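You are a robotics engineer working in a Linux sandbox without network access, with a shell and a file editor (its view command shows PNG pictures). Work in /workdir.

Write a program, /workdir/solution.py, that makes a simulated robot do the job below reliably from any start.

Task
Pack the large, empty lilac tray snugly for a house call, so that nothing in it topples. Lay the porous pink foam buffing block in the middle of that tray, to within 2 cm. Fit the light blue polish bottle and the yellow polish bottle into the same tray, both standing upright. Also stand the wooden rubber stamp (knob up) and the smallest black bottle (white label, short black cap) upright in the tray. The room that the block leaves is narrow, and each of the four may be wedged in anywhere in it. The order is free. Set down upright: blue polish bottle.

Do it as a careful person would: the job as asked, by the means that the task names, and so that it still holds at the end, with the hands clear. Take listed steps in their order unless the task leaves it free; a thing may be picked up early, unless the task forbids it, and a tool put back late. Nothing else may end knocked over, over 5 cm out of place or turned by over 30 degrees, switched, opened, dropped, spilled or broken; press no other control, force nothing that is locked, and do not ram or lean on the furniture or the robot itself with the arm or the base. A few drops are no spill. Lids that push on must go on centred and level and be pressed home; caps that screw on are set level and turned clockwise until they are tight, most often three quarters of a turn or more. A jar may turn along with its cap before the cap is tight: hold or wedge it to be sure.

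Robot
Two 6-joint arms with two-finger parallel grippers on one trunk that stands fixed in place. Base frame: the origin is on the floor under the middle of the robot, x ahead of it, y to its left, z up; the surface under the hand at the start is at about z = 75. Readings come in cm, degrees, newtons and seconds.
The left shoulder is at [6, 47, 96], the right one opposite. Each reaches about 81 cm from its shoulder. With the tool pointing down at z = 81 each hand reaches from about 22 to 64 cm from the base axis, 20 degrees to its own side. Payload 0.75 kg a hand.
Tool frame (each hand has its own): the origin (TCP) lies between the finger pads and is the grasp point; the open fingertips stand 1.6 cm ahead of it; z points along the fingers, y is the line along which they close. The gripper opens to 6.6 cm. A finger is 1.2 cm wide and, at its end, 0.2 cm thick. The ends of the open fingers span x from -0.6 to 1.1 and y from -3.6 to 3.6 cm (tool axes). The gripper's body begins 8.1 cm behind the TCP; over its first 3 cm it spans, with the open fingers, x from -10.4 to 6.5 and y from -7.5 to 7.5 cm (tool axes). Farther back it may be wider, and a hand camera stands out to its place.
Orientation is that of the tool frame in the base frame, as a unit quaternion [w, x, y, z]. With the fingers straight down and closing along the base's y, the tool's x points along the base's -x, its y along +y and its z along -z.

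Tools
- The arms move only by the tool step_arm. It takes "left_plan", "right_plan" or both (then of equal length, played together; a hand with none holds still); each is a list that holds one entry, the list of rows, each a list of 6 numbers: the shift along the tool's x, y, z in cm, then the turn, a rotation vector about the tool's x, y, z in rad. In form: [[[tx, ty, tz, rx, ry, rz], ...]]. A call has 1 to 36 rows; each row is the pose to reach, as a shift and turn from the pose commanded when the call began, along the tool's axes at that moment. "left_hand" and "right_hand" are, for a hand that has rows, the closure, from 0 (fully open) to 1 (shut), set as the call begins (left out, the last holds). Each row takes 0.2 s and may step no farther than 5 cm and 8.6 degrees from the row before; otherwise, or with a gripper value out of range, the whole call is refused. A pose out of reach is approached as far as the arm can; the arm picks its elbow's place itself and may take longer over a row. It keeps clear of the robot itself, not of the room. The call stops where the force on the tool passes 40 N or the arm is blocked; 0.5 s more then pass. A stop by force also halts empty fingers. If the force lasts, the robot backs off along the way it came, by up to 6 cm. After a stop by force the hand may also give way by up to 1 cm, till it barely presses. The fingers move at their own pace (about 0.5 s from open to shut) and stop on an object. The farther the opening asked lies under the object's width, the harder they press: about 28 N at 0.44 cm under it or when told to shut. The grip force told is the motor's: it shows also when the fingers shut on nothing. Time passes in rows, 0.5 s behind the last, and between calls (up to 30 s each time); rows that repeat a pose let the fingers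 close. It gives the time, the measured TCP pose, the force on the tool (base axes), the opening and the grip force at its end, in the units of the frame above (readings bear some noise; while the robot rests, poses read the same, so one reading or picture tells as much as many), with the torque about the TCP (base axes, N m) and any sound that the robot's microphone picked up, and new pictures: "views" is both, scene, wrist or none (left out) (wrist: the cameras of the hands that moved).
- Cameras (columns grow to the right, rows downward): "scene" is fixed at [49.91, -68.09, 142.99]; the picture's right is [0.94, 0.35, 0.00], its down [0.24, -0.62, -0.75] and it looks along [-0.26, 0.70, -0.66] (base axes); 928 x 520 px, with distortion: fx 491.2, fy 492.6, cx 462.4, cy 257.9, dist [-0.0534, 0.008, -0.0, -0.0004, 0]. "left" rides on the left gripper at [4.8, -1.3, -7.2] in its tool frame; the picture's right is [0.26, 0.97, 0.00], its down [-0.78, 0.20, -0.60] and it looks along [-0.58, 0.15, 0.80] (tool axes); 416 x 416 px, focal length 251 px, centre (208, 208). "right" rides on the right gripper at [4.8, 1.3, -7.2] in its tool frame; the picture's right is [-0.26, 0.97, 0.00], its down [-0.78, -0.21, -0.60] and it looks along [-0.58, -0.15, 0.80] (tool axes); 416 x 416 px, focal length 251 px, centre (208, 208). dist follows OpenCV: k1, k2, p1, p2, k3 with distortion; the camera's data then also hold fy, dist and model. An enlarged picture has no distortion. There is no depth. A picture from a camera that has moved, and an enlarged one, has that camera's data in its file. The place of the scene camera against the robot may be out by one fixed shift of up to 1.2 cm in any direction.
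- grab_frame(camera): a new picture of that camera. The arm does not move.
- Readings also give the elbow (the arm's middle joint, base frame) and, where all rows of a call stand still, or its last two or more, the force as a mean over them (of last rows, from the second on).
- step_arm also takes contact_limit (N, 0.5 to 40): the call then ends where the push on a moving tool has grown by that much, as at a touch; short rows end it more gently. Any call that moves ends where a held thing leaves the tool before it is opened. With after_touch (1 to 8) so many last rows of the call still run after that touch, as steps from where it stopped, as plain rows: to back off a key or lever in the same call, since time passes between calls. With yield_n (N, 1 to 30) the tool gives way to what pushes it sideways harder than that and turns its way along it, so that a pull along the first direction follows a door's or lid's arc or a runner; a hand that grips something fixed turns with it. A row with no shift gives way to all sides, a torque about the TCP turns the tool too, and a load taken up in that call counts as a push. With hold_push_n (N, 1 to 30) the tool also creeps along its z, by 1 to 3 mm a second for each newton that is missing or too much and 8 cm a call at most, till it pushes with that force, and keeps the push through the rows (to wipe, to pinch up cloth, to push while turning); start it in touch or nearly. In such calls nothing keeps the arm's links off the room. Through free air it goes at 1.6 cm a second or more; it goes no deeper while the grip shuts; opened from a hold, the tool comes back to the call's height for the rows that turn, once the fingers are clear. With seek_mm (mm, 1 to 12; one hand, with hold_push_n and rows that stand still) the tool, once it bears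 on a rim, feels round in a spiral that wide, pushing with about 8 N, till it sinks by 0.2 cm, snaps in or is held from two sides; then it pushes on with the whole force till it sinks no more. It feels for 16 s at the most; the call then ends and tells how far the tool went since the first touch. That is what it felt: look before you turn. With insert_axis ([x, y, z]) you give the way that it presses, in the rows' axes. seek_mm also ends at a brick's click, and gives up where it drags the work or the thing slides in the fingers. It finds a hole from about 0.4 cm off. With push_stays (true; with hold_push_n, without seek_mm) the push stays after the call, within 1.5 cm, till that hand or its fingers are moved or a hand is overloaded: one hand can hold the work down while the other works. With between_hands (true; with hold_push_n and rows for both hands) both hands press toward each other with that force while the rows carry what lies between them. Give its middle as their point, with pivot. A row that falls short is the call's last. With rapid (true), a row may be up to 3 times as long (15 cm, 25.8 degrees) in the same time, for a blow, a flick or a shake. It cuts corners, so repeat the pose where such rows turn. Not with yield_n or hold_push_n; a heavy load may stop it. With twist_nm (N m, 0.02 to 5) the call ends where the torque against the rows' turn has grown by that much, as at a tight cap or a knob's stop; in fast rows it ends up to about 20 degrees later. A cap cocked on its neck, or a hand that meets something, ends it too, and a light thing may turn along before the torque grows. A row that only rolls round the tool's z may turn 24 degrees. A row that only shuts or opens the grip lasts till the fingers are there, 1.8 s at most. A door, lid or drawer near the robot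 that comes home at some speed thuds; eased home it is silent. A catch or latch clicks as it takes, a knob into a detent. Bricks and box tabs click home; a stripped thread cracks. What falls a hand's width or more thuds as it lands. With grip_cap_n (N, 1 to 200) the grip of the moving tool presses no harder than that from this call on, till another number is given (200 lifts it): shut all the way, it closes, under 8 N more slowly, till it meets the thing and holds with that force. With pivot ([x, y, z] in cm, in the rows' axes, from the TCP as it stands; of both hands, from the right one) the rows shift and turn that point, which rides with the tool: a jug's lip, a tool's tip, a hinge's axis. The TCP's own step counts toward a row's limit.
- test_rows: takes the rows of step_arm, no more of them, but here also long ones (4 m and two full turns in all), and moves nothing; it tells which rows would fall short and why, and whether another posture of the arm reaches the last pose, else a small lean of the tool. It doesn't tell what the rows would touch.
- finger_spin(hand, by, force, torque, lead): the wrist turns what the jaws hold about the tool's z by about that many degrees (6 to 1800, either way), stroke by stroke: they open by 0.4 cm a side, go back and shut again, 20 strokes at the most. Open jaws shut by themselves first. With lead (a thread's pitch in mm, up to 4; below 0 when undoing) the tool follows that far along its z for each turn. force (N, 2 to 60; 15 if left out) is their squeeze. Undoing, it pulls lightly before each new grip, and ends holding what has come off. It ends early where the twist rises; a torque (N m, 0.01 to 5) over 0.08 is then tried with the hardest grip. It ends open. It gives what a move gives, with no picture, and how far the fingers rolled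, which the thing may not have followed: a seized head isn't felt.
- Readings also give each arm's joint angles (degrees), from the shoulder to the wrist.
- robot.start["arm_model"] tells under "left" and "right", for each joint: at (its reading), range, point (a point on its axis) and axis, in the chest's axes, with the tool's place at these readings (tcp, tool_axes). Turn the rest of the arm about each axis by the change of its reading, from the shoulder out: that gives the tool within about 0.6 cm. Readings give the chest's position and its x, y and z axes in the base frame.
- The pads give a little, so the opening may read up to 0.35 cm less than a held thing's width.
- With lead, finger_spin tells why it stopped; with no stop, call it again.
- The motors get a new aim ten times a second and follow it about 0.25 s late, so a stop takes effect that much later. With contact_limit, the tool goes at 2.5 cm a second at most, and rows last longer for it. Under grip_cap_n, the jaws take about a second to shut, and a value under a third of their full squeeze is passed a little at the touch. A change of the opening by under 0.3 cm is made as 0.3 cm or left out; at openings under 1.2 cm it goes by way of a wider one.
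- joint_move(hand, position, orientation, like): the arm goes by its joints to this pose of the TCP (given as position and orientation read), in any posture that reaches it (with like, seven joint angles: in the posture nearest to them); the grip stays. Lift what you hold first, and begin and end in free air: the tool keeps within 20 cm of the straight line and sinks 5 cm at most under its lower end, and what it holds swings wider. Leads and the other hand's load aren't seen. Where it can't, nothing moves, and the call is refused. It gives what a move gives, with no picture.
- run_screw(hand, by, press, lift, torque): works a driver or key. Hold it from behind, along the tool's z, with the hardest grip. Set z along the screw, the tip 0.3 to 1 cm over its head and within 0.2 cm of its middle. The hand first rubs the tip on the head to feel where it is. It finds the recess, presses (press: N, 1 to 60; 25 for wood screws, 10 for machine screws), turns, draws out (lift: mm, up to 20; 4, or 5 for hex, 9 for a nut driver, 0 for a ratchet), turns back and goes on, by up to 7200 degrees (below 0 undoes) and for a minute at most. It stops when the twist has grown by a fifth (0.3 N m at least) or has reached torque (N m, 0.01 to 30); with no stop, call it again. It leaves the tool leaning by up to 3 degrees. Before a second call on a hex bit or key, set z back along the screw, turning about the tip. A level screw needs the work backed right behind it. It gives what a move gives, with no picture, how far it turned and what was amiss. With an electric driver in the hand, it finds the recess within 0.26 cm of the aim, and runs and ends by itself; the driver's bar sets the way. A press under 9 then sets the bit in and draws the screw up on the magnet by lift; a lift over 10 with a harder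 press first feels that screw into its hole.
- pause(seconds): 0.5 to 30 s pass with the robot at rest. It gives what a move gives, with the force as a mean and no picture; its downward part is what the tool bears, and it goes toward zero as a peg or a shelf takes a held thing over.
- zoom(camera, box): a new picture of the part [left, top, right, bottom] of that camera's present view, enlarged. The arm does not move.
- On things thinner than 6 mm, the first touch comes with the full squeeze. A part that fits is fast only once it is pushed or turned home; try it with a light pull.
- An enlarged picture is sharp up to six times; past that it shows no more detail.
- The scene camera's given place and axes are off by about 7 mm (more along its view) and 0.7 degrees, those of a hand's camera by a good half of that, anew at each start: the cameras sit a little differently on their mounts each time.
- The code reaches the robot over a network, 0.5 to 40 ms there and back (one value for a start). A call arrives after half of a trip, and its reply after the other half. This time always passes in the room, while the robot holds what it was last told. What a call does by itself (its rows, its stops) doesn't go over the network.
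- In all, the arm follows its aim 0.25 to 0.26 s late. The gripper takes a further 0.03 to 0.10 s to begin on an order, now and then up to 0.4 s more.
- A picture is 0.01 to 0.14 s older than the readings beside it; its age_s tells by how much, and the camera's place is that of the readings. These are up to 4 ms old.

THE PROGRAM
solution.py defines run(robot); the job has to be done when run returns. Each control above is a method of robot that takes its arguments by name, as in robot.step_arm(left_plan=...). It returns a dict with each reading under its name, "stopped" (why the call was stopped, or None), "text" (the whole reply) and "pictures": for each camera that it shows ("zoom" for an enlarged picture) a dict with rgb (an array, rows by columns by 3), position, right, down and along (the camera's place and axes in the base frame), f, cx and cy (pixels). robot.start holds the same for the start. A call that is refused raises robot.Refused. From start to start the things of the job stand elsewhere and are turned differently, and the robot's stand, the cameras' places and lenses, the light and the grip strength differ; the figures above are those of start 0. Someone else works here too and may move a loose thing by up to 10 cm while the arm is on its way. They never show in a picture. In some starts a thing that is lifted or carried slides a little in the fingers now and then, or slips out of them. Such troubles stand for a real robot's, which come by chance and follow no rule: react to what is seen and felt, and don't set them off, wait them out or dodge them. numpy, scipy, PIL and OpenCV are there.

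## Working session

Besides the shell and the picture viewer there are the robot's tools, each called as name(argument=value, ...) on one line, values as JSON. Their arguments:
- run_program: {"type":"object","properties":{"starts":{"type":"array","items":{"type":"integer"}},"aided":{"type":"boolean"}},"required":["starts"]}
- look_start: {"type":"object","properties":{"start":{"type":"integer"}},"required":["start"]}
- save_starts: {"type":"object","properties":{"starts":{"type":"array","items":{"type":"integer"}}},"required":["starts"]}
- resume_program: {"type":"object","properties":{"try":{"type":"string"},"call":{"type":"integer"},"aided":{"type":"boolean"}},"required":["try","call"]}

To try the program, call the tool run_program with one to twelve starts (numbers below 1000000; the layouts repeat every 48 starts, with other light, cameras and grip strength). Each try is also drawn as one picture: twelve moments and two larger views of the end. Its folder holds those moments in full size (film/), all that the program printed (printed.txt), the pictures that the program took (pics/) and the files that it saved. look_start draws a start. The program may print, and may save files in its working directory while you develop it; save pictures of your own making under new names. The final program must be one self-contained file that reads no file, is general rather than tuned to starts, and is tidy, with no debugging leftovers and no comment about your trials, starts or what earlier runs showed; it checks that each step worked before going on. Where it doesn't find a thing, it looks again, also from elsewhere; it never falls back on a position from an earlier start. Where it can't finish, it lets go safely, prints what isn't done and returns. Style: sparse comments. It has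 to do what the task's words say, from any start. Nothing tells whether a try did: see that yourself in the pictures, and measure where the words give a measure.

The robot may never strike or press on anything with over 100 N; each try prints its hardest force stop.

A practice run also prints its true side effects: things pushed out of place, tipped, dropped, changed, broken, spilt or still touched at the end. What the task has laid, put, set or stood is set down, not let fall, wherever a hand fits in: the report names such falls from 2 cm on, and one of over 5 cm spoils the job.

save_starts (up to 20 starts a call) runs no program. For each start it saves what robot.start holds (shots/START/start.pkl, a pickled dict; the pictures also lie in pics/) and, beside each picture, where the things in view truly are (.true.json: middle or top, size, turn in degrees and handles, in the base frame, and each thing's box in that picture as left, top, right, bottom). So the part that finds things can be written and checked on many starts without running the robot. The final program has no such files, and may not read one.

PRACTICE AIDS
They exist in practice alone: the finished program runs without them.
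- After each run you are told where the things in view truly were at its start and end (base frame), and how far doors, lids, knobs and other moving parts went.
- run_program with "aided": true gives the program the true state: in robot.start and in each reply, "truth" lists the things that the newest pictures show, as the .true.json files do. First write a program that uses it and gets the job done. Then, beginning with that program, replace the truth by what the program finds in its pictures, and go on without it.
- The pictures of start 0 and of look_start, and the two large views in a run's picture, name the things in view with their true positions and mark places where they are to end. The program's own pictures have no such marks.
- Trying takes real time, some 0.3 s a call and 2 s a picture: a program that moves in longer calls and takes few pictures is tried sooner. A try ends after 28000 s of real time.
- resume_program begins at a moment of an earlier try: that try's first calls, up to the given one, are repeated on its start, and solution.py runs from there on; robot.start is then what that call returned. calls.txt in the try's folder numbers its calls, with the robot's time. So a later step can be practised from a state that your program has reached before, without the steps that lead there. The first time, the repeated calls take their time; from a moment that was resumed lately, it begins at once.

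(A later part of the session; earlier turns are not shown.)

```bash
cd /workdir && sed -n 1,520p solution.py
```

```text
"""Pack the lilac tray: the block in the middle, three bottles and the stamp upright beside it.

Things are found by fitting their outlines to the pictures. Every grip and every set-down is
steered by the hand camera, which sees fingers, load and tray at once. Units: cm and rad.
"""
from contextlib import suppress
from copy import copy
from typing import NamedTuple

import cv2
import numpy as np
from numpy.linalg import inv, norm
from scipy.optimize import minimize
from scipy.spatial import ConvexHull
from scipy.spatial.transform import Rotation

TABLE = 75.0
BRINK = 18  # the front of the deck that the arms stand on
WORK_X, WORK_Y = (16, 52), (-50, 44)
FLOOR = 0.4
INNER = np.array([5.2, 4.2])
UP = np.array([0.0, 0.0, 1.0])


class Trouble(Exception):
    """A step did not work out."""


# ---------------------------------------------------------------- poses

def turn(vector):
    return cv2.Rodrigues(np.asarray(vector, float))[0]


def turn_of(R):
    return Rotation.from_matrix(R).as_rotvec()


def frame(p=(0, 0, 0), R=np.eye(3)):
    T = np.eye(4)
    T[:3, :3], T[:3, 3] = R, p
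    return T


def flat(x, y, z, yaw=0.0):
    return frame((x, y, z), turn(UP * yaw))


def apply(T, points):
    return np.asarray(points) @ T[:3, :3].T + T[:3, 3]


def about(pivot, R):
    return frame(pivot - R @ pivot, R)


def raised(T, height):
    return frame(UP * height) @ T


def yaw_of(T):
    return np.arctan2(T[1, 0], T[0, 0])


def lean_of(T):
    return np.arccos(np.clip(T[2, 2], -1, 1))


def wrap(angle, period=2 * np.pi):
    return (angle + period / 2) % period - period / 2


def righting(axis):
    """The shortest turn that points the axis up."""
    normal = np.cross(axis, UP)
    return turn(normal / (norm(normal) + 1e-12) * np.arctan2(norm(normal), axis[2]))


# ---------------------------------------------------------------- shapes

def lathe(profile):
    a = np.arange(32) * np.pi / 16
    return np.concatenate([np.c_[r * np.cos(a), r * np.sin(a), np.full(32, z)] for r, z in profile])


def slab(hx, hy, corner, levels):
    return np.array([[sx * (hx - corner + (corner - inset) * np.cos(a)),
                      sy * (hy - corner + (corner - inset) * np.sin(a)), z]
                     for inset, z in levels for sx in (1, -1) for sy in (1, -1)
                     for a in np.linspace(0, np.pi / 2, 4)])


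def box(xs, ys, zs):
    return np.array([[x, y, z] for x in xs for y in ys for z in zs], float)


class Shape:
    """Convex parts. `seen` tells how much each outline point counts as an edge.

    `light` weighs brightness against hue in an edge; None means that the edges are where pink ends.
    Above the height `rim`, a darker inside makes no edge of the first part: that is how a rim's inner edge looks.
    """

    def __init__(self, parts, seen=None, light=1.0, rim=np.inf):
        self.parts, self.seen, self.light, self.rim = parts, seen, light, rim
        self.points = np.concatenate(parts)
        self.planes = [np.unique(ConvexHull(p).equations.round(3), axis=0) for p in parts]

    def solids(self, T, margin=0.0):
        back = inv(T)
        return [planes @ back - [0, 0, 0, margin] for planes in self.planes]


def mirrored(parts, width):
    return [(np.array(p, float) + [0, width / 2, 0]) * [1, side, 1] for p in parts for side in (1, -1)]


def finger_tips(width):
    tip = np.r_[box((.75, -.24), (.01, .19), (1.6,)),
                [[1.4, .49, -3.5], [-2.02, .49, -3.5], [1.78, 2.42, -3.5], [-1.5, 2.42, -3.5]]]
    return Shape(mirrored([tip], width), seen=lambda X: X[:, 2] > -2)


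def fingers(width):
    blade = np.r_[box((.75, -.25), (0, .2), (1.6,)),
                  [[1.8, .7, -6.5], [-3.1, .7, -6.5], [2.4, 3.8, -6.5], [-2.2, 3.8, -6.5]]]
    return Shape(mirrored([blade, box((-2, 2.4), (.6, 4.8), (-5, -8))], width))


def block_face(width=2.52):
    """The block's pink top; it narrows in a grip."""
    return Shape([box((-4.5, 4.5), (-.44 * width, .44 * width), (2.49, 2.5))],
                 seen=lambda X: np.where(abs(X[:, 0]) > 4.49, 3, 1), light=None)


def side_on(shape):
    """The shape as seen from the side, where it looks a little slimmer and its ends best tell its distance."""
    low, high = shape.points[:, 2].min(), shape.points[:, 2].max()
    return Shape([part * [.975, .975, 1] for part in shape.parts],
                 seen=lambda X: np.where((X[:, 2] < low + .15) | (X[:, 2] > high - .25), 4, 1))


PALM = [box((-10.4, 6.5), (-7.5, 7.5), (-8.1, -11)), box((3, 7.6), (-3.6, 3.6), (-5.8, -10.5)),
        box((-3, 3), (-3, 3), (-11, -23))]
DECK = Shape([box((-40, BRINK), (-62, 62), (78, 84))])
TRAY = Shape([slab(5.5, 4.5, .6, [(.13, 0), (0, .4), (0, 1.76), (.04, 1.8)])], light=.3, rim=1.7)
WALLS = Shape([box((5.2 * s, 5.5 * s), (-4.5, 4.5), (0, 1.8)) for s in (1, -1)]
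              + [box((-5.5, 5.5), (4.2 * s, 4.5 * s), (0, 1.8)) for s in (1, -1)])
BLOCK = Shape([slab(4.5, 1.26, .1, [(.05, 0), (0, .1), (0, 2.35), (.1, 2.44)]),
               slab(4.48, 1.15, .05, [(0, 2.48), (0, 2.5)])],
              seen=lambda X: (abs(X[:, 2] - 2.35) > .12) * np.where(abs(X[:, 0]) > 4.35, 3, 1), light=.5)
POLISH = Shape([lathe([(1.14, 0), (1.49, .25), (1.51, 2.6), (1.42, 3.1), (1.14, 3.5), (.8, 3.75)]),
                lathe([(.905, 3.82), (.775, 7.1), (.7, 7.2)])])
PRIMER = Shape([lathe([(.86, 0), (.99, .2), (.975, 3.3), (.9, 3.7), (.6, 3.95)]),
                lathe([(.79, 4.05), (.695, 6.7), (.63, 6.8)])], seen=lambda X: abs(X[:, 2] - 4) > .1)
STAMP = Shape([slab(1.14, 1.14, .25, [(.1, .36), (0, .48), (0, 1.49), (.1, 1.61)]),
               lathe([(.7, 1.61), (.54, 3.2)]),
               lathe([(.54, 3.2), (1, 4.6), (1.17, 5.2), (1.15, 5.7), (1.1, 6.1), (.81, 6.4), (.3, 6.6)])],
              seen=lambda X: abs(X[:, 2] - 3.2) > .05)
# Wood on wood gives a faint outline, so from near by the top of the base and the foot of the neck count too.
STAMP_FROM_ABOVE = Shape([slab(1.14, 1.14, .25, [(.1, .36), (0, .48), (0, 1.49)]),
                          slab(1.14, 1.14, .25, [(.03, 1.55), (.1, 1.61)]),
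                          lathe([(.7, 1.65), (.54, 3.2)]), STAMP.parts[2]], seen=STAMP.seen)


class Thing:
    """Footprint: a rectangle of these half sizes, grown by the radius. The origin is the middle of the foot.

    Colour: log red/green, log blue/green and log green of the coloured parts, each less the table's, and their spreads.
    """

    def __init__(self, name, shape, colour, spread, coloured=(0,), half=(0, 0), radius=0.0, period=None,
                 grip=0.0, width=0.0, force=0.0):
        self.name, self.shape, self.coloured = name, shape, coloured
        self.colour, self.spread = np.float32(colour), np.float32(spread)
        self.half, self.radius, self.period = np.array(half, float), radius, period
        self.grip, self.width, self.force = grip, width, force
        self.from_above = {BLOCK: block_face(), STAMP: STAMP_FROM_ABOVE}.get(shape, shape)
        self.from_side = shape if shape is BLOCK else side_on(shape)
        self.good = {STAMP: .68, BLOCK: .85, TRAY: .85}.get(shape, .78)
        self.height, self.thickness = shape.points[:, 2].max(), max(radius, half[1])
        self.pose = self.stood = None
        self.attempts, self.missed_at, self.failed_ways, self.may_lie = 0, [], [], False

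    @property
    def toppled(self):
        return lean_of(self.pose) > .3

    @property
    def closeup(self):
        return self.from_side if self.toppled else self.from_above


def make_things():
    polish = dict(radius=1.5, grip=5.9, width=1.8, force=18)
    return (Thing("tray", TRAY, (-.1, .38, .05), (.07, .12, .6), half=(5.5, 4.5), period=np.pi),
            Thing("buffing block", BLOCK, (.16, .37, .05), (.09, .12, .45), half=(4.5, 1.25), period=np.pi,
                  coloured=(1,), grip=2.4, width=2.5, force=7),
            Thing("blue bottle", POLISH, (-.39, .43, .05), (.14, .16, .45), **polish),
            Thing("yellow bottle", POLISH, (-.09, -.34, .2), (.09, .14, .45), **polish),
            Thing("stamp", STAMP, (0, -.08, 0), (.07, .1, .6), coloured=(0, 2), half=(1.18, 1.18),
                  period=np.pi / 2, grip=5.2, width=2.3, force=15),
            Thing("black bottle", PRIMER, (-.08, .13, -1.3), (.15, .18, .35), coloured=(1,), radius=1.0,
                  grip=5.9, width=1.6, force=18))


# ---------------------------------------------------------------- pictures

def camera_pose(picture):
    axes = np.array([picture["right"], picture["down"], picture["along"]], float).T
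    return frame(picture["position"], Rotation.from_matrix(axes).as_matrix())


class View:
    """A pinhole picture with the camera's pose."""

    def __init__(self, picture, pose=None):
        self.rgb, self.f = np.ascontiguousarray(picture["rgb"]), picture["f"]
        self.centre = np.array([picture["cx"], picture["cy"]]) - .5
        self.size = np.array(self.rgb.shape[1::-1])
        self.pose = camera_pose(picture) if pose is None else pose
        if "dist" in picture:
            K = np.array([[self.f, 0, self.centre[0]], [0, self.f, self.centre[1]], [0, 0, 1]])
            lens = K.copy()
            lens[1, 1] = picture.get("fy", self.f)
            self.rgb = cv2.undistort(self.rgb, lens, np.array(picture["dist"], float), None, K)
        self.soft = cv2.GaussianBlur(self.rgb.astype(np.float32), (0, 0), .7)
        self.lab = cv2.cvtColor(self.soft / 255, cv2.COLOR_RGB2Lab)
        self._slopes, self._tint = {}, None

    def channels(self, light):
        if light is None:
            return self.lab[..., 1:2] / (self.lab[..., :1] + 20) * np.float32([50, 0, 0])
        return self.lab * np.float32([light, 1, 1])

    def depth(self, points):
        return np.maximum((points - self.pose[:3, 3]) @ self.pose[:3, 2], .3)

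    def pixels(self, points):
        across = (points - self.pose[:3, 3]) @ self.pose[:3, :2]
        return across / self.depth(points)[..., None] * self.f + self.centre

    def contains(self, uv):
        return ((uv > 3) & (uv < self.size - 4)).all(-1)

    def rays(self, uv):
        return (uv - self.centre) / self.f @ self.pose[:3, :2].T + self.pose[:3, 2]

    def on_level(self, uv, z):
        rays = self.rays(uv)
        return self.pose[:3, 3] + rays * (z - self.pose[2, 3]) / np.minimum(rays[..., 2:], -.05)

    def covered(self, solids):
        """The pixels that show one of the solids or lie next to one."""
        uv = np.dstack(np.meshgrid(*(np.arange(1.5, side, 4) for side in self.size)))
        mask = hidden(self.pose[:3, 3] + 150 * self.rays(uv.reshape(-1, 2)), self.pose[:3, 3], solids)
        mask = cv2.resize(mask.reshape(uv.shape[:2]).astype(np.float32), self.rgb.shape[1::-1])
        return cv2.dilate(mask, np.ones((7, 7)))

    def slopes(self, light):
        """Edge strength across each of eight directions, from 0 to 1."""
        if light not in self._slopes:
            lab = cv2.GaussianBlur(self.channels(light), (0, 0), 1.0)
            gx, gy = cv2.Sobel(lab, -1, 1, 0) / 8, cv2.Sobel(lab, -1, 0, 1) / 8
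            g = np.array([norm(gx * np.cos(a) + gy * np.sin(a), axis=2) for a in np.arange(8) * np.pi / 8], np.float32)
            self._slopes[light] = g / (g + 1.5)
        return self._slopes[light]

    def tint(self):
        """Colours measured against the table's, which takes out the light and the camera's cast."""
        if self._tint is None:
            r, g, b = np.log(self.soft + 8).transpose(2, 0, 1)
            tint = np.dstack([r - g, b - g, g])
            uv = self.pixels(grid(WORK_X, WORK_Y, .7, TABLE))
            seen = lookup(tint, uv[self.contains(uv)])
            wood = seen[(seen[:, 0] > .08) & (seen[:, 1] < -.08)]
            self._tint = tint - np.median(wood if len(wood) > 20 else tint.reshape(-1, 3), 0)
        return self._tint

    def likeness(self, colour, spread):
        return np.exp(-.5 * (((self.tint() - colour) / spread) ** 2).sum(2) / 1.5)


def grid(xs, ys, step, z):
    return box(np.arange(xs[0], xs[1] + .01, step), np.arange(ys[0], ys[1] + .01, step), (z,))


def lookup(image, uv):
    uv = np.clip(uv.round().astype(int), 0, np.array(image.shape[1::-1]) - 1)
    return image[uv[..., 1], uv[..., 0]]


def hidden(points, eye, solids):
    """Which points have one of the convex solids between them and the eye."""
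    out = np.zeros(len(points), bool)
    for planes in solids:
        start, rate = points @ planes[:, :3].T + planes[:, 3], (eye - points) @ planes[:, :3].T
        t = -start / np.where(abs(rate) < 1e-9, 1e-9, rate)
        out |= np.where(rate <= -1e-9, t, 0).max(1, initial=0) < np.where(rate > -1e-9, t, 1).min(1, initial=1)
    return out


def outline(view, shape, T, solids=(), gap=3.0):
    """The visible outline: points in the shape's frame, outward picture normals, and their parts."""
    own, found = shape.solids(T, .02), []
    for k, part in enumerate(shape.parts):
        world = apply(T, part)
        uv, z = view.pixels(world), view.depth(world)
        i = cv2.convexHull(uv.astype(np.float32), returnPoints=False)[:, 0]
        j = np.roll(i, -1)
        edge = uv[j] - uv[i]
        length = norm(edge, axis=1) + 1e-9
        ends = np.r_[0, np.cumsum(length)]
        along = np.arange(gap / 2, min(ends[-1], 5000), gap)
        m = np.searchsorted(ends, along) - 1
        a = (along - ends[m]) / length[m]
        a = a * z[i[m]] / (a * z[i[m]] + (1 - a) * z[j[m]])
        X = part[i[m]] + a[:, None] * (part[j[m]] - part[i[m]])
        rows = np.c_[X, edge[m, ::-1] / length[m, None] * [1, -1], np.full(len(m), k)]
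        rows = rows.repeat(view.contains(view.pixels(apply(T, X))) * (shape.seen(X) if shape.seen else 1), axis=0)
        found.append(rows[~hidden(apply(T, rows[:, :3]), view.pose[:3, 3], [*own[:k], *own[k + 1:], *solids])])
    rows = np.concatenate(found)
    return rows[:, :3], rows[:, 3:5], rows[:, 5]


def edges(view, uv, normals, reach, light, lit):
    """Offset and strength of the likeliest edge along each normal."""
    t = np.arange(-reach - 1.5, reach + 1.6, .5)
    lines = uv[:, None] + t[None, :, None] * normals[:, None]
    side, image = normals[:, None, ::-1] * [1, -1], view.channels(light)
    profile = sum(cv2.remap(image, (lines + k * side).astype(np.float32), None, cv2.INTER_LINEAR,
                            borderMode=cv2.BORDER_REPLICATE) for k in (-1, 0, 1)) / 3
    fall, t = profile[:, :-4] - profile[:, 4:], t[2:-2]
    fall[lit, :, 0] = np.maximum(fall[lit, :, 0], 0)
    g = np.maximum(fall[..., 0] - .7, 0) if light is None else norm(fall, axis=2)
    peak = (g[:, 1:-1] >= g[:, :-2]) & (g[:, 1:-1] > g[:, 2:])
    k = (peak * np.sqrt(g[:, 1:-1]) * np.exp(-.5 * (t[1:-1] / reach) ** 2)).argmax(1) + 1
    a, b, c = (g[np.arange(len(k)), k + d] for d in (-1, 0, 1))
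    return t[k] + .25 * (a - c) / np.minimum(a - 2 * b + c, -1e-6) * peak.any(1), b * peak.any(1)


class Fit(NamedTuple):
    pose: np.ndarray
    match: float  # the share of the outline that lies on an edge
    doubt: float  # how unsure the lean still is


def refine(view, shape, T, guess, sigma, pivot, solids, reaches):
    """Pull the outline onto the edges. Sigma: how far the guess may shift, and turn about the pivot."""
    weight, anchor = np.asarray(sigma, float) ** -2, apply(inv(guess), pivot)
    for reach in reaches:
        X, normals, part = outline(view, shape, T, solids)
        if len(X) < 10:
            return Fit(T, 0, np.inf)
        P, centre = apply(T, X), apply(T, anchor)
        uv = view.pixels(P)
        offset, strength = edges(view, uv, normals, reach, shape.light, (part == 0) & (X[:, 2] > shape.rim))
        pull = (normals @ view.pose[:3, :2].T * view.f
                - ((uv - view.centre) * normals).sum(1)[:, None] * view.pose[:3, 2]) / view.depth(P)[:, None]
        J = np.c_[pull, np.cross(P - centre, pull)]
        moved, step = np.r_[centre - pivot, turn_of(T[:3, :3] @ guess[:3, :3].T)], np.zeros(6)
        for _ in range(4):
            w = strength / (strength + 4) / (1 + ((offset - J @ step) / (.3 * reach)) ** 2) ** 2
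            variance = inv(J.T @ (J * w[:, None]) + np.diag(weight))
            step = variance @ (J.T @ (w * offset) - moved * weight)
        T = frame(step[:3]) @ about(centre, turn(step[3:])) @ T
    match = np.exp(-.5 * ((offset - J @ step) / .8) ** 2) * np.clip((strength - 1) / 3, 0, 1)
    return Fit(T, match.mean(), np.sqrt(variance[[3, 4], [3, 4]].max()))


def edge_scores(view, slopes, uv, normals, radius):
    """How well the outline lies on edges, for each shift in the picture within the radius."""
    steps = np.arange(-radius, radius + 1, max(1.5, radius / 25))
    shifts = np.stack(np.meshgrid(steps, steps), -1).reshape(-1, 1, 2)
    bins = (np.arctan2(normals[:, 1], normals[:, 0]) / np.pi * 8).round().astype(int) % 8
    at = np.clip((uv + shifts).round().astype(int), 0, view.size - 1)
    return shifts, (slopes[bins, at[..., 1], at[..., 0]] * view.contains(at)).mean(1)


def fit(view, shape, guess, sigma, solids=(), pivot=None, tries=10, enough=.85):
    """Refine from several beginnings and give the best fit.

    Most lie around the guess. Some lie nearer than the best so far, as an outline may catch on an inner edge.
    """
    sigma, pivot = np.asarray(sigma, float), guess[:3, 3] if pivot is None else pivot
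    rng, best, best_score = np.random.default_rng(0), Fit(guess, 0, np.inf), -np.inf
    full = len(outline(view, shape, guess, solids)[0])
    for k in range(tries if full >= 10 else 0):
        d = rng.normal(size=6) * sigma * [.5, .5, 1, .7, .7, 1] * (k > 1)
        T = frame(d[:3]) @ about(pivot, turn(d[3:])) @ guess
        X, normals, _ = outline(view, shape, T, solids, gap=5)
        if k % 4 == 3:
            T = frame(rng.uniform(.04, .08) * (view.pose - best.pose)[:3, 3]) @ best.pose
        elif k and len(X) > 5:
            P = apply(T, X)
            scale, slopes = view.depth(P).mean() / view.f, view.slopes(shape.light)
            shifts, scores = edge_scores(view, slopes, view.pixels(P), normals, 2.5 * sigma[0] / scale)
            T = frame(view.pose[:3, :2] @ shifts[scores.argmax(), 0] * scale) @ T
        reaches = (14, 10, 7, 5, 4, 3, 2, 2) if k % 3 == 2 or shape.light is None else (6, 5, 4, 3, 2, 2)
        T, match, doubt = refine(view, shape, T, guess, sigma, pivot, solids, reaches)
        moved = np.r_[apply(T @ inv(guess), pivot) - pivot, turn_of(T[:3, :3] @ guess[:3, :3].T)] / sigma
        score = match * min(1, len(outline(view, shape, T, solids)[0]) / (.7 * full)) - .003 * moved @ moved
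        if score > best_score:
            best, best_score = Fit(T, match, doubt), score
        if best_score > enough:
            break
    return best


def colour_points(view, thing, T, solids=()):
    """For each coloured part that shows, picture points just inside and just outside it."""
    X, normals, part = outline(view, thing.shape, T, solids, gap=4)
    uv, inset = view.pixels(apply(T, X)), normals * .45 * view.f / view.depth(T[:3, 3])
    return [((uv - inset)[part == k], (uv + inset)[part == k]) for k in thing.coloured if (part == k).sum() > 3]


def colour_match(view, thing, T, solids=()):
    """How much the outline has the thing's colour inside and, unless that is the table's too, not outside."""
    like = view.likeness(thing.colour, thing.spread)
    return max(0, min((lookup(like, inside).mean() - lookup(like, outside).mean() * (thing.shape is not STAMP)
                       for inside, outside in colour_points(view, thing, T, solids)), default=0))


def attitudes(thing, lying):
    """Ways the thing can rest on a level surface at the origin."""
    if lying:
        rest = frame(UP * thing.thickness, turn([0, np.pi / 2, 0])) @ frame(-UP * thing.height / 2)
        return [flat(0, 0, 0, a) @ rest for a in np.arange(24) * np.pi / 12]
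    count = 1 if thing.period is None else 4 if thing.period < 2 else 18
    return [flat(0, 0, 0, k * (thing.period or 0) / count) for k in range(count)]


def proposals(view, thing, places, lying, clear, tile=5.0):
    """Poses near the places at which edges and colours suggest the thing, the likeliest first."""
    like = view.likeness(thing.colour, thing.spread) * clear
    slopes = view.slopes(thing.shape.light)
    slopes = (slopes - .7 * np.roll(slopes, 4, axis=0)) * clear
    found = []
    for place in places:
        middle = place + UP * (1 if lying else thing.height / 2)
        centre, scale = view.pixels(middle), view.f / view.depth(middle)
        near = lookup(like, centre + grid((-5, 5), (-5, 5), .5, 0)[:, :2] * scale)
        if not view.contains(centre) or (near > .3).sum() < 3:
            continue
        for attitude in attitudes(thing, lying):
            T = frame(place) @ attitude
            X, normals, _ = outline(view, thing.shape, T, gap=max(2, scale / 2.5))
            points = colour_points(view, thing, T)
            if len(X) < 10 or not points:
                continue
            inside, outside = np.concatenate(points, axis=1)
            shifts, scores = edge_scores(view, slopes, view.pixels(apply(T, X)), normals, .65 * tile * scale)
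            scores += .5 * lookup(like, inside[::2] + shifts).mean(1)
            scores -= .5 * lookup(like, outside[::2] + shifts).mean(1) * (thing.shape is not STAMP)
            moves = view.on_level(centre + shifts[:, 0], middle[2]) - middle
            scores -= abs(moves).max(1) > .7 * tile
            found.append((scores.max(), frame(moves[scores.argmax()]) @ T))
    return [T for _, T in sorted(found, key=lambda option: -option[0])]


def detect(view, thing, places, lying=False, solids=(), unlikely=(), slack=.01):
    """Search the tiles around the places for the thing; gives its pose and a score."""
    clear = 1 - .5 * view.covered([planes for planes in solids if planes is not DECK.planes[0]])

    def rated(T, tries):
        T, match, _ = fit(view, thing.shape, T, [1, 1, 15 * slack, slack, slack, .25], solids, None, tries)
        shown = lookup(clear, view.pixels(apply(T, outline(view, thing.shape, T, solids)[0])))
        share = view.contains(view.pixels(apply(T, thing.shape.points))).mean() * len(shown)
        share /= max(25, len(outline(view, thing.shape, T)[0]))
        return T, (match * min(1, share / .6) * min(1, colour_match(view, thing, T, solids) / .3)
                   * shown.sum() / max(1, len(shown)) * .8 ** sum(norm(T[:2, 3] - p[:2]) < 2.2 for p in unlikely))

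    def spread_out(poses, alike, count):
        chosen = []
        for T in poses:
            if len(chosen) < count and sum(norm((T - other)[:3, 3]) < 3 for other in chosen) < alike:
                chosen.append(T)
        return chosen

    poses = spread_out(proposals(view, thing, places, lying, clear), 3, 24)
    found = sorted((rated(T, 1) for T in poses), key=lambda option: -option[1])
    if found and found[0][1] < thing.good:
        found += [rated(T, 6) for T in spread_out([T for T, _ in found], 1, 4) + spread_out(poses, 1, 3)]
    return max(found, key=lambda option: option[1], default=(None, 0.0))


# ---------------------------------------------------------------- arms

JOINTS = [0, 1, 3, 4, 5, 6]
OPEN = 6.6
DOUBT = .06
FRICTION = np.radians([.12, 1.13, .47, .15, .22, .2])


def pointing(heading, tilt=0.0):
    """The tool pointing down, then tilted toward the heading; its camera trails."""
    return turn(UP * heading) @ turn([0, np.pi - tilt, 0])


def twist(T):
    return np.r_[T[:3, 3], turn_of(T[:3, :3])]


def apart(A, B):
    return norm(twist(inv(A) @ B) * [1, 1, 1, 30, 30, 30])


class Arm:
    """Moves to true tool poses: allows for joint friction and for the error of the readings."""

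    def __init__(self, robot, side):
        self.robot, self.side = robot, side
        model = robot.start["arm_model"][side]
        chest = frame(robot.start["chest position"], np.array(robot.start["chest axes"]).T)
        self.zero, self.limits = np.radians(model["at"])[JOINTS], np.radians(model["range"])[JOINTS].T
        self.points = apply(chest, model["point"])[JOINTS]
        self.axes = np.array([chest[:3, :3] @ model["axis"][j] / norm(model["axis"][j]) for j in JOINTS])
        self.home = chest @ frame(model["tcp"], Rotation.from_matrix(np.transpose(model["tool_axes"])).as_matrix())
        self.shoulder, self.wrist = self.points[1], apply(inv(self.home), self.points[4])
        self.upper, self.fore = norm(self.points[[1, 4]] - self.points[2], axis=1)
```

```bash
cd /workdir && sed -n 520,980p solution.py
```

```text
        self.upper, self.fore = norm(self.points[[1, 4]] - self.points[2], axis=1)
        self.rest = frame(self.shoulder * [1, .85, 1] + [22, 0, 8], pointing(0))
        self.skew, self.shift, self.doubt = np.eye(3), np.zeros(3), DOUBT
        self.friction, self.sag = FRICTION, np.zeros(6)
        self.load = self.held = None
        self.read(robot.start)
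        self.aim = self.q
        self.mount = inv(self.pose) @ camera_pose(robot.start["pictures"][side])

    def forward(self, q):
        """Tool pose as read, and its Jacobian."""
        T, axes, points = np.eye(4), [], []
        for axis, point, angle in zip(self.axes, self.points, q - self.zero):
            axes.append(T[:3, :3] @ axis)
            points.append(apply(T, point))
            T = T @ about(point, turn(axis * angle))
        T = T @ self.home
        return T, np.r_[np.cross(axes, T[:3, 3] - points).T, np.transpose(axes)]

    def true(self, q):
        T = self.forward(q)[0]
        return frame(T[:3, 3] + self.shift, self.skew @ T[:3, :3])

    def as_read(self, T):
        return frame(T[:3, 3] - self.shift, self.skew.T @ T[:3, :3])

    @property
    def pose(self):
        return self.true(self.q)

    def correct(self, T):
        """Take it that the tool is truly at T."""
        read = self.forward(self.q)[0]
        self.skew, self.shift = T[:3, :3] @ read[:3, :3].T, T[:3, 3] - read[:3, 3]
        if self.load:
            self.load.pose = T @ self.held

    def bearing(self, T):
        """Distance and direction of the wrist from the shoulder, and the tool's heading against that."""
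        out = apply(T, self.wrist) - self.shoulder
        direction = np.arctan2(out[1], out[0])
        return norm(out), direction, wrap(np.arctan2(-T[0, 1], T[1, 1]) - direction)

    def solve(self, T, q=None):
        """Joint angles for a tool pose, or None."""
        T = self.as_read(T)
        if q is None:
            swing, roll = np.subtract(self.bearing(T)[1:], self.bearing(self.home)[1:])
            q = self.zero + self.axes[:, 2] * [swing, 0, 0, 0, 0, roll]
        for _ in range(25):
            F, J = self.forward(q)
            error = np.r_[T[:3, 3] - F[:3, 3], turn_of(T[:3, :3] @ F[:3, :3].T)]
            if abs(error).max() < 1e-3:
                return q if (q > self.limits[0] + .03).all() and (q < self.limits[1] - .03).all() else None
            step = np.linalg.lstsq(J, error, rcond=None)[0]
            q = q + step / max(1, abs(step).max() / .4)
        return None

    def bend(self, T):
        """The angle between the forearm and the tool."""
        out = apply(T, self.wrist) - self.shoulder
        reach, level = norm(out), np.cross(UP, out)
        dip = np.arccos(min(1, (self.fore ** 2 + reach ** 2 - self.upper ** 2) / (2 * self.fore * reach)))
        return np.arccos(np.clip(T[:3, 2] @ turn(level / norm(level) * dip) @ out / reach, -1, 1))

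    def strain(self, T):
        """A cost for working near the ends of the arm's range, or with the wrist too straight to turn every way."""
        T = self.as_read(T)
        reach, _, roll = self.bearing(T)
        return ((max(0, reach - 51) / 3.5) ** 2 + 100 * max(0, reach - 58.3) + .1 * roll ** 2
                + 30 * max(0, abs(roll) - 2.6) + 50 * max(0, .45 - self.bend(T)) ** 2)

    def read(self, reply):
        q = np.radians(reply[self.side + "_joint angles"])[JOINTS]
        T, J = self.forward(q)
        rounding = reply[self.side + "_position"] - T[:3, 3]
        self.q = q + J[:3].T @ np.linalg.solve(J[:3] @ J[:3].T + 300 * np.eye(3), rounding)
        self.width = reply[self.side + "_width"]

    def step(self, rows, **options):
        """Play the rows; gives False if one of them fell short."""
        try:
            reply = self.robot.step_arm(**{self.side + "_plan": [np.array(rows).tolist()]}, **options)
        except self.robot.Refused as refusal:
            raise Trouble(f"a move of the {self.side} arm was refused: {refusal}")
        self.read(reply)
        if self.load:
            self.load.pose = self.pose @ self.held
        if reply["stopped"]:
            self.aim = self.q
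            raise Trouble(f"the {self.side} arm was stopped: {reply['stopped']}")
        return "out of reach" not in reply["text"]

    def between(self, a, b):
        """Joint aims after a up to b, none more than a row from the one before."""
        jump = twist(inv(self.forward(a)[0]) @ self.forward(b)[0])
        if norm(jump[:3]) < 4.7 and norm(jump[3:]) < .14:
            return [b]
        return self.between(a, (a + b) / 2) + self.between((a + b) / 2, b)

    def move(self, T, pace=2.0, touching=False):
        """Go in a straight line, aiming each joint past its goal by what friction will hold back."""
        begin, q, lag = self.pose, self.q, self.aim - self.sag - self.q
        goal = self.solve(T, q) if apart(begin, T) < 15 else None
        goal = self.solve(T) if goal is None else goal
        if goal is None:
            raise Trouble(f"the {self.side} arm cannot reach {T[:3, 3].round()}")
        travel, before = goal - q, lag
        self.doubt = min(DOUBT, self.doubt + .04 * abs(travel).max() ** 2)
        count = int(max(norm(T[:3, 3] - begin[:3, 3]) / pace, abs(travel).max() / .08)) + 2
        aims = [self.aim]
        for u in (1 - np.cos(np.pi * np.arange(1, count + 1) / count)) / 2:
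            blend = self.q + u * travel
            ahead = self.solve(frame(begin[:3, 3] + u * (T - begin)[:3, 3], self.true(blend)[:3, :3]), blend)
            ahead = blend if ahead is None or abs(ahead - blend).max() > .5 else ahead
            rate = (ahead - q) * count if count > 2 else travel
            way = np.sign(rate) * (abs(rate) > .001)
            q, lag = ahead, np.where(way, way * self.friction, lag)
            aims += self.between(aims[-1], q + lag + self.sag)
        for k in range(1, len(aims), 30):
            back, part = inv(self.forward(self.aim)[0]), aims[k:k + 30]
            reached = self.step([twist(back @ self.forward(a)[0]) for a in part + part[-1:]])
            self.aim = part[-1]
            if not reached and apart(self.true(self.aim), self.true(self.q + self.sag)) > 2.5:
                self.aim = self.q + self.sag
                raise Trouble(f"the {self.side} arm does not get to {T[:3, 3].round()}")
        if not touching:
            miss, short = (goal - self.q) * abs(way), abs(travel).max() < .25
            turned_back = short * (way * before < -.5 * self.friction) * (abs(travel) > .012)
            self.friction = np.clip(self.friction + .15 * way * miss * turned_back, .6 * FRICTION, 1.6 * FRICTION)
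            self.sag = np.clip(self.sag + miss * (.6 if short else 1), -.06, .06)

    def jaws(self, width, force=15):
        self.step(np.zeros((7 if width == 0 else 3, 6)), grip_cap_n=force,
                  **{self.side + "_hand": float(np.clip(1 - width / OPEN, 0, 1))})

    def view(self):
        return View(self.robot.grab_frame(camera=self.side)["pictures"][self.side], self.pose @ self.mount)

    def calibrate(self):
        """Find how the camera sits against the fingers, from two openings."""
        for width, spread in ((OPEN, .4), (3.0, .2)):
            self.jaws(width)
            view = self.view()
            view.pose = self.mount
            T, match, _ = fit(view, finger_tips(self.width), np.eye(4), [spread] * 3 + [.005] * 3, tries=30, enough=.9)
            if match > .6:
                self.mount = inv(T) @ self.mount
        self.jaws(OPEN)

    def sees(self, T, points, solids):
        """Which points the camera would see with the tool at T."""
        camera = T @ self.mount
        local = apply(inv(camera), points)
        return (abs(local[:, :2]).max(1) < .8 * local[:, 2]) & ~hidden(points, camera[:3, 3], solids)

    def solids(self):
        return fingers(self.width).solids(self.pose, .05)


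# ---------------------------------------------------------------- room in the tray

# Places (x, y, yaw) in the tray for the block, two polish bottles, the stamp and the black bottle.
LAYOUT = np.array([[.21, -.83, -.151], [.03, 2.34, 0], [3.34, 1.84, 0], [-3.03, 2.64, 0], [-3.84, -2.84, 0]])
SIGNS = np.array([[1, 1], [1, -1], [-1, -1], [-1, 1]])


def spin(yaw):
    return np.array([[np.cos(yaw), -np.sin(yaw)], [np.sin(yaw), np.cos(yaw)]])


def on_floor(place):
    return flat(place[0], place[1], FLOOR, place[2])


def corners(thing, place):
    return place[:2] + (SIGNS * thing.half) @ spin(place[2]).T


def distances(points, thing, place):
    out = abs((points - place[:2]) @ spin(place[2])) - thing.half
    return norm(np.maximum(out, 0), axis=1) + np.minimum(out.max(1), 0) - thing.radius


def gaps(free, fixed):
    """The gaps from each free thing to the walls and to every other thing."""
    found, others = [], dict(fixed)
    for a, here in free.items():
        found += list((INNER - abs(corners(a, here))).min(0) - a.radius)
        found += [min(distances(corners(a, here), b, there).min() - a.radius,
                      distances(corners(b, there), a, here).min() - b.radius) for b, there in others.items()]
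        others[a] = here
    return np.array(found)


def arrange(free, fixed):
    """Shift the places that are still free so that the narrowest gap is as wide as can be."""
    first = np.array(list(free.values()))

    def tightness(x):
        places = dict(zip(free, first + x.reshape(-1, 3) * [1, 1, .25]))
        astray = sum(max(0, norm(p[:2]) - 1.1) ** 2 for thing, p in places.items() if thing.half[0] > 3)
        return .05 * np.logaddexp.reduce(-gaps(places, fixed) / .05) + .01 * x @ x + astray

    x = minimize(tightness, np.zeros(first.size), method="L-BFGS-B", options=dict(maxiter=30)).x
    return dict(zip(free, first + x.reshape(-1, 3) * [1, 1, .25]))


# ---------------------------------------------------------------- the job

CARRY = 10.2
HOVER = TABLE + 12.5
ATTEMPTS = 8
SURE = .7
SWEEP = grid((26, 42), (-40, 32), 16, TABLE)[[0, 1, 2, 3, 4, 9, 8, 7, 6, 5]]
RIMS = np.r_[box(np.linspace(-5, 5, 11), (-4.5, 4.5), (1.8,)), box((-5.5, 5.5), np.linspace(-4, 4, 11), (1.8,))]
# Heights of the load's foot on the way into the tray, each with the error that is allowed there.
DESCENT = ((CARRY - FLOOR, .45), (4.5, .22), (3, .17), (1.8, .17), (.5, .25))
# By how much a fit may fall short, by how much another has to be better, and the drops, swings and tries for that.
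SLIPS = ((.06, .04, [(0, 0, 20)]), (.06, .06, box((.8, 1.5, 2.2, 2.8), (0,), (6,))),
         (.17, .12, box((0, 1.6), (-1.4, -1.05, -.7, -.35, .35, .7, 1.05, 1.4), (5,))))


def hover(T):
    return raised(T, max(6.5, HOVER - T[2, 3]))


def backed(arm, T):
    """The tool drawn up and back, so that its camera still sees the same place, but not over the deck."""
    back = np.clip((T[:3, 0] * 2.5 - T[:3, 2] * 1.1 * (hover(T) - T)[2, 3]) * [1, 1, 0], -6, 6)
    back[0] = max(back[0], min(0, BRINK - (T @ arm.mount)[0, 3]))
    poses = [frame(back * share) @ hover(T) for share in (1, .6, .3, 0)]
    return next((P for P in poses if arm.strain(P) < 9 and arm.solve(P) is not None), poses[-1])


def turns(thing, T):
    """The turns about its own axis that leave the thing the same; if it is toppled, the one with its y level."""
    angles = np.arange(0, 6.28, thing.period or np.pi / 12)
    if lean_of(T) > .3:
        angles = [np.arctan2(-T[2, 1], -T[2, 0])]
    return [flat(0, 0, 0, a) for a in angles]


def grasps(thing):
    """Tool poses in the thing's frame, each with a cost. A slim thing that is toppled may be taken by its foot too."""
    if thing.toppled:
        ways = [(thing.grip, tilt) for tilt in (56, 63, 72, 90, 110, 125)]
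        ways += [(1.1, tilt) for tilt in (72, 90, 108, 125) if 2 * thing.thickness < thing.width + .6]
        return [(frame((min(-.3, thing.thickness - 1.9), 0, grip), pointing(0, np.radians(tilt)) @ turn(UP * roll)),
                 roll / 2) for grip, tilt in ways for roll in (0, np.pi)]
    headings = np.arange(6) * np.pi / 12 if thing.shape is STAMP else [0]
    return [(frame(UP * thing.grip, pointing(heading, tilt)) @ frame((-.2, 0, 0)), 4 * tilt ** 2)
            for tilt in np.radians([0, 12, 22, 32]) for heading in headings]


def surface(thing, T):
    """Points all over a thing."""
    if thing.shape is TRAY:
        return apply(T, RIMS)
    return apply(T, np.concatenate([np.r_[p[::3], (p[::3] + p[::-3]) / 2] for p in thing.shape.parts]))


def clearance(hand, T, points, furniture):
    """About how far the hand at T stays from the points and the table, and its body from the furniture."""
    def distance(shape, points):
        return min((points @ planes[:, :3].T + planes[:, 3]).max(1).min() for planes in shape.planes)

    body = apply(T, hand.points[hand.points[:, 2] < 0])
    return min(distance(hand, apply(inv(T), points)), distance(furniture, body),
               apply(T, hand.points)[:, 2].min() - TABLE + .7, body[:, 2].min() - TABLE)


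class Job:
    def __init__(self, robot):
        self.robot = robot
        self.tray, *self.items = make_things()
        self.block = self.items[0]
        self.arms = [Arm(robot, side) for side in ("left", "right")]
        self.overview = View(robot.start["pictures"]["scene"])
        self.slots, self.packed = {}, {}
        self.ground = self.furniture = None

    def others(self, thing):
        return {other: other.pose for other in (self.tray, *self.items)
                if other is not thing and other.pose is not None}

    def in_tray(self, place):
        return self.tray.pose @ on_floor(place)

    def place_of(self, T):
        T = inv(self.tray.pose) @ T
        return np.array([T[0, 3], T[1, 3], yaw_of(T)])

    def over_tray(self, T):
        return self.tray.pose is not None and (abs(self.place_of(T)[:2]) < INNER).all()

    def set_pose(self, thing, T):
        thing.pose = T
        for other, place in self.packed.items():
            other.pose = self.in_tray(place)

    # ---- seeing

    def in_the_way(self, thing, arm=None):
        """The solids that may hide the thing; for the tray, not what is in it."""
        solids = DECK.planes + (arm.solids() if arm else [])
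        for other, T in self.others(thing).items():
            if thing is not self.tray or arm and other is arm.load or not self.over_tray(T):
                solids += (WALLS if other is self.tray else other.shape).solids(T, .08)
        return solids

    def shows(self, arm, view, thing, points=35):
        return len(outline(view, thing.shape, thing.pose, self.in_the_way(thing, arm))[0]) >= points

    def corner_only(self, view, solids):
        """Whether no two opposite walls of the tray show, so that the picture tells little of its distance and lean."""
        solids = sum((thing.shape.solids(thing.pose, .08) for thing in self.packed), solids)
        X = outline(view, TRAY, self.tray.pose, solids)[0][:, :2]
        straight = (abs(X) < INNER - .4)[:, ::-1]
        return np.minimum((straight & (X > INNER)).sum(0), (straight & (X < -INNER)).sum(0)).max() < 4

    def fit_filled(self, view, sigma, solids, pivot, tries):
        """Fit the tray as one with what is packed, which hides its rim but shows its lean; then by the rim alone."""
        places = {thing: on_floor(place) for thing, place in self.packed.items()}
        parts = [apply(P, part) for thing, P in places.items() for part in thing.from_above.parts]
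        whole = Shape(TRAY.parts + parts, light=.5, rim=TRAY.rim)
        T, _, doubt = fit(view, whole, self.tray.pose, sigma, solids, pivot, tries, .78)
        solids = sum((thing.shape.solids(T @ P, .08) for thing, P in places.items()), solids)
        rim = refine(view, TRAY, T, T, [.15, .15, .07, .003, .003, .02], pivot, solids, (8, 6, 4, 3, 2, 2))
        return rim._replace(doubt=doubt)

    def sight(self, arm, view, thing, spread):
        """Fit a resting thing near its known place. It also shows the hand's height and, if it stands, its lean."""
        known, tcp, solids = thing.pose, arm.pose[:3, 3], self.in_the_way(thing, arm)
        pivot = apply(known, UP * thing.height / 2) if thing.toppled else np.r_[known[:2, 3], tcp[2]]
        trust = .1 if thing is self.tray and self.corner_only(view, solids) else 1

        def attempt(guess, shift, lean):
            yaw = min(.25, .15 * shift) if thing.period else .005
            height, yaw = (1, .15) if thing.toppled else (min(shift, .7), yaw)
            sigma, tries = [shift, shift, trust * height, trust * lean, trust * lean, yaw], int(6 + 10 * shift)
            if thing is self.tray and self.packed:
                return self.fit_filled(view, sigma, solids, pivot, tries)
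            return fit(view, thing.closeup, guess, sigma, solids, pivot, tries, thing.good + .08)

        found = attempt(known, spread, DOUBT if thing.toppled else arm.doubt)
        if found.match < thing.good:
            wider = attempt(known, spread + .6, 1.3 * DOUBT)
            found = wider if wider.match > found.match + .1 else found
        if thing.toppled and spread >= 1 and thing is not self.block:
            end_for_end = attempt(about(pivot, turn(UP * np.pi)) @ known, spread, DOUBT)
            found = end_for_end if end_for_end.match > found.match + .03 else found
        T, match, doubt = found
        least = thing.good - (.2 if spread > .3 else .28)
        if match < least or spread >= 1 and colour_match(view, thing, T, solids) < .06:
            arm.doubt = DOUBT
            return False
        fix = np.eye(4)
        if not thing.toppled:
            fix = about(tcp, righting(T[:3, 2]))
            fix[2, 3] += TABLE + FLOOR * (thing is not self.tray and self.over_tray(T)) - (fix @ T)[2, 3]
            if match > thing.good and trust == 1:
                arm.doubt = min(DOUBT, 1.3 * doubt)
        elif abs(T[2, 2]) < .25 and not self.over_tray(T):
            fix, arm.doubt = about(tcp, arm.skew.T), DOUBT
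            fix[2, 3] += TABLE + thing.thickness - apply(fix @ T, UP * thing.height / 2)[2]
        arm.correct(fix @ arm.pose)
        view.pose = fix @ view.pose
        self.set_pose(thing, fix @ T)
        return True

    def search(self, view, thing, around=None, arm=None):
        """Search a picture for the thing, standing or else lying; gives its pose and a score."""
        places = grid(WORK_X, WORK_Y, 5, TABLE)
        if around is not None:
            places = grid((-10, 10), (-10, 10), 5, TABLE) + around * [1, 1, 0]
        taken = [T[:3, 3] for other, T in self.others(thing).items() if self.tray not in (other, thing)]
        unlikely, solids = 2 * taken + thing.missed_at, self.in_the_way(thing, arm)
        slack = max(.02, arm.doubt) if arm else .01
        T, score = detect(view, thing, places, False, solids, unlikely, slack)
        found = [(T if T is None else flat(T[0, 3], T[1, 3], TABLE, yaw_of(T)), score)]
        if score < SURE and thing.height > 3 and thing.may_lie:
            found.append(detect(view, thing, places, True, solids, unlikely, slack))
        return max(found, key=lambda option: option[1])

    def spot(self, arm, view, thing, around, enough=.6):
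        """Find a thing anywhere around a place in a hand's picture."""
        T, score = self.search(view, thing, around, arm)
        if score > enough:
            self.set_pose(thing, T)
        return score > enough and self.sight(arm, view, thing, 1.0)

    def seek(self, arm, view, thing):
        """Find a thing at its known place in a hand's picture, or else around it."""
        return self.sight(arm, view, thing, 1.3) or self.spot(arm, view, thing, thing.pose[:3, 3])

    def lookout(self, point, distance, swing=0.0):
        """Take a hand's picture of a point on the table; gives the arm and the view."""
        options = []
        for arm in self.arms:
            heading = arm.bearing(frame(point, pointing(0)))[1] + swing
            for tilt in (0, .2, .4, .6):
                T = frame([*point[:2], TABLE], pointing(heading, tilt)) @ frame((2, 0, -distance))
                if arm.solve(T) is not None and arm.sees(T, np.array([point - [2, 0, 0]]), DECK.planes)[0]:
                    options.append((arm.strain(T) + 3 * tilt ** 2, arm, T))
        if not options:
            return None, None
        _, arm, T = min(options, key=lambda option: option[0])
        self.park(self.other(arm))
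        arm.move(T, 3)
        return arm, arm.view()

    def vantage(self, arm, T):
        """A pose beside T, turned the same way, from which the camera sees the most of the tray past the load."""
        rims, jaws, options = apply(self.tray.pose, RIMS * [1.15, 1.15, 1]), fingers(arm.width), []
        for shift in grid((-14, 14), (-14, 14), 2, 0):
            P = frame(shift) @ T
            if P[0, 3] >= min(T[0, 3], BRINK + 6):
                solids = jaws.solids(P, .3) + arm.load.shape.solids(P @ arm.held, .3) + DECK.planes
                options.append((norm(shift) / 60 + arm.strain(P) / 40 - arm.sees(P, rims, solids).mean(), P))
        return next((P for _, P in sorted(options, key=lambda option: option[0]) if arm.solve(P) is not None), T)

    def guesses(self, thing):
        """Where to look for a thing, and from which side: its last place, the scene camera's hint, then everywhere."""
        last = [] if thing.pose is None else [thing.pose[:3, 3]]
        yield from ((point, 0) for point in last)
        for arm in self.arms:
            self.park(arm)
        picture = self.robot.grab_frame(camera="scene")["pictures"]["scene"]
        T, score = self.search(View(picture, self.overview.pose), thing)
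        if score > .35 and all(norm(T[:3, 3] - point) > 3 for point in last):
            yield T[:3, 3], 0
        yield from ((point, swing) for point in last for swing in (1.4, -1.4))
        yield from ((point, 0) for point in SWEEP)

    def find(self, thing):
        for enough in (.6, .5):
            for point, swing in self.guesses(thing):
                arm, view = self.lookout(point, 21, swing)
                if view and self.spot(arm, view, thing, point, enough):
                    return
            thing.may_lie = True
            thing.missed_at.clear()
        thing.attempts += ATTEMPTS // 2
        raise Trouble(f"the {thing.name} is not to be seen")

    def sight_load(self, arm, view):
        """Measure how the load sits in the fingers; if not as before, try it slid down, and then swung."""
        thing, tool = arm.load, arm.pose
        if arm.width < .5 * thing.width:
            raise Trouble(f"the {thing.name} is not in the fingers")
        shape = block_face(arm.width + .08) if thing is self.block else thing.from_above
        shape = thing.from_side if abs(arm.held[2, 2]) < .7 else shape
        own = copy(view)
        own.pose = arm.mount
        solids = [planes @ tool for planes in self.in_the_way(thing, arm)]
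        sigma = np.array([.12, .08, .3, .012, .04, .04 if thing.period else .003])

        def slipped(drop, swing, tries):
            guess = frame(R=turn([0, swing, 0])) @ frame(-drop * tool[2, :3]) @ arm.held
            return fit(own, shape, guess, sigma * [3, 2, 2, 2, 4, 3], solids, np.zeros(3), int(tries))
```

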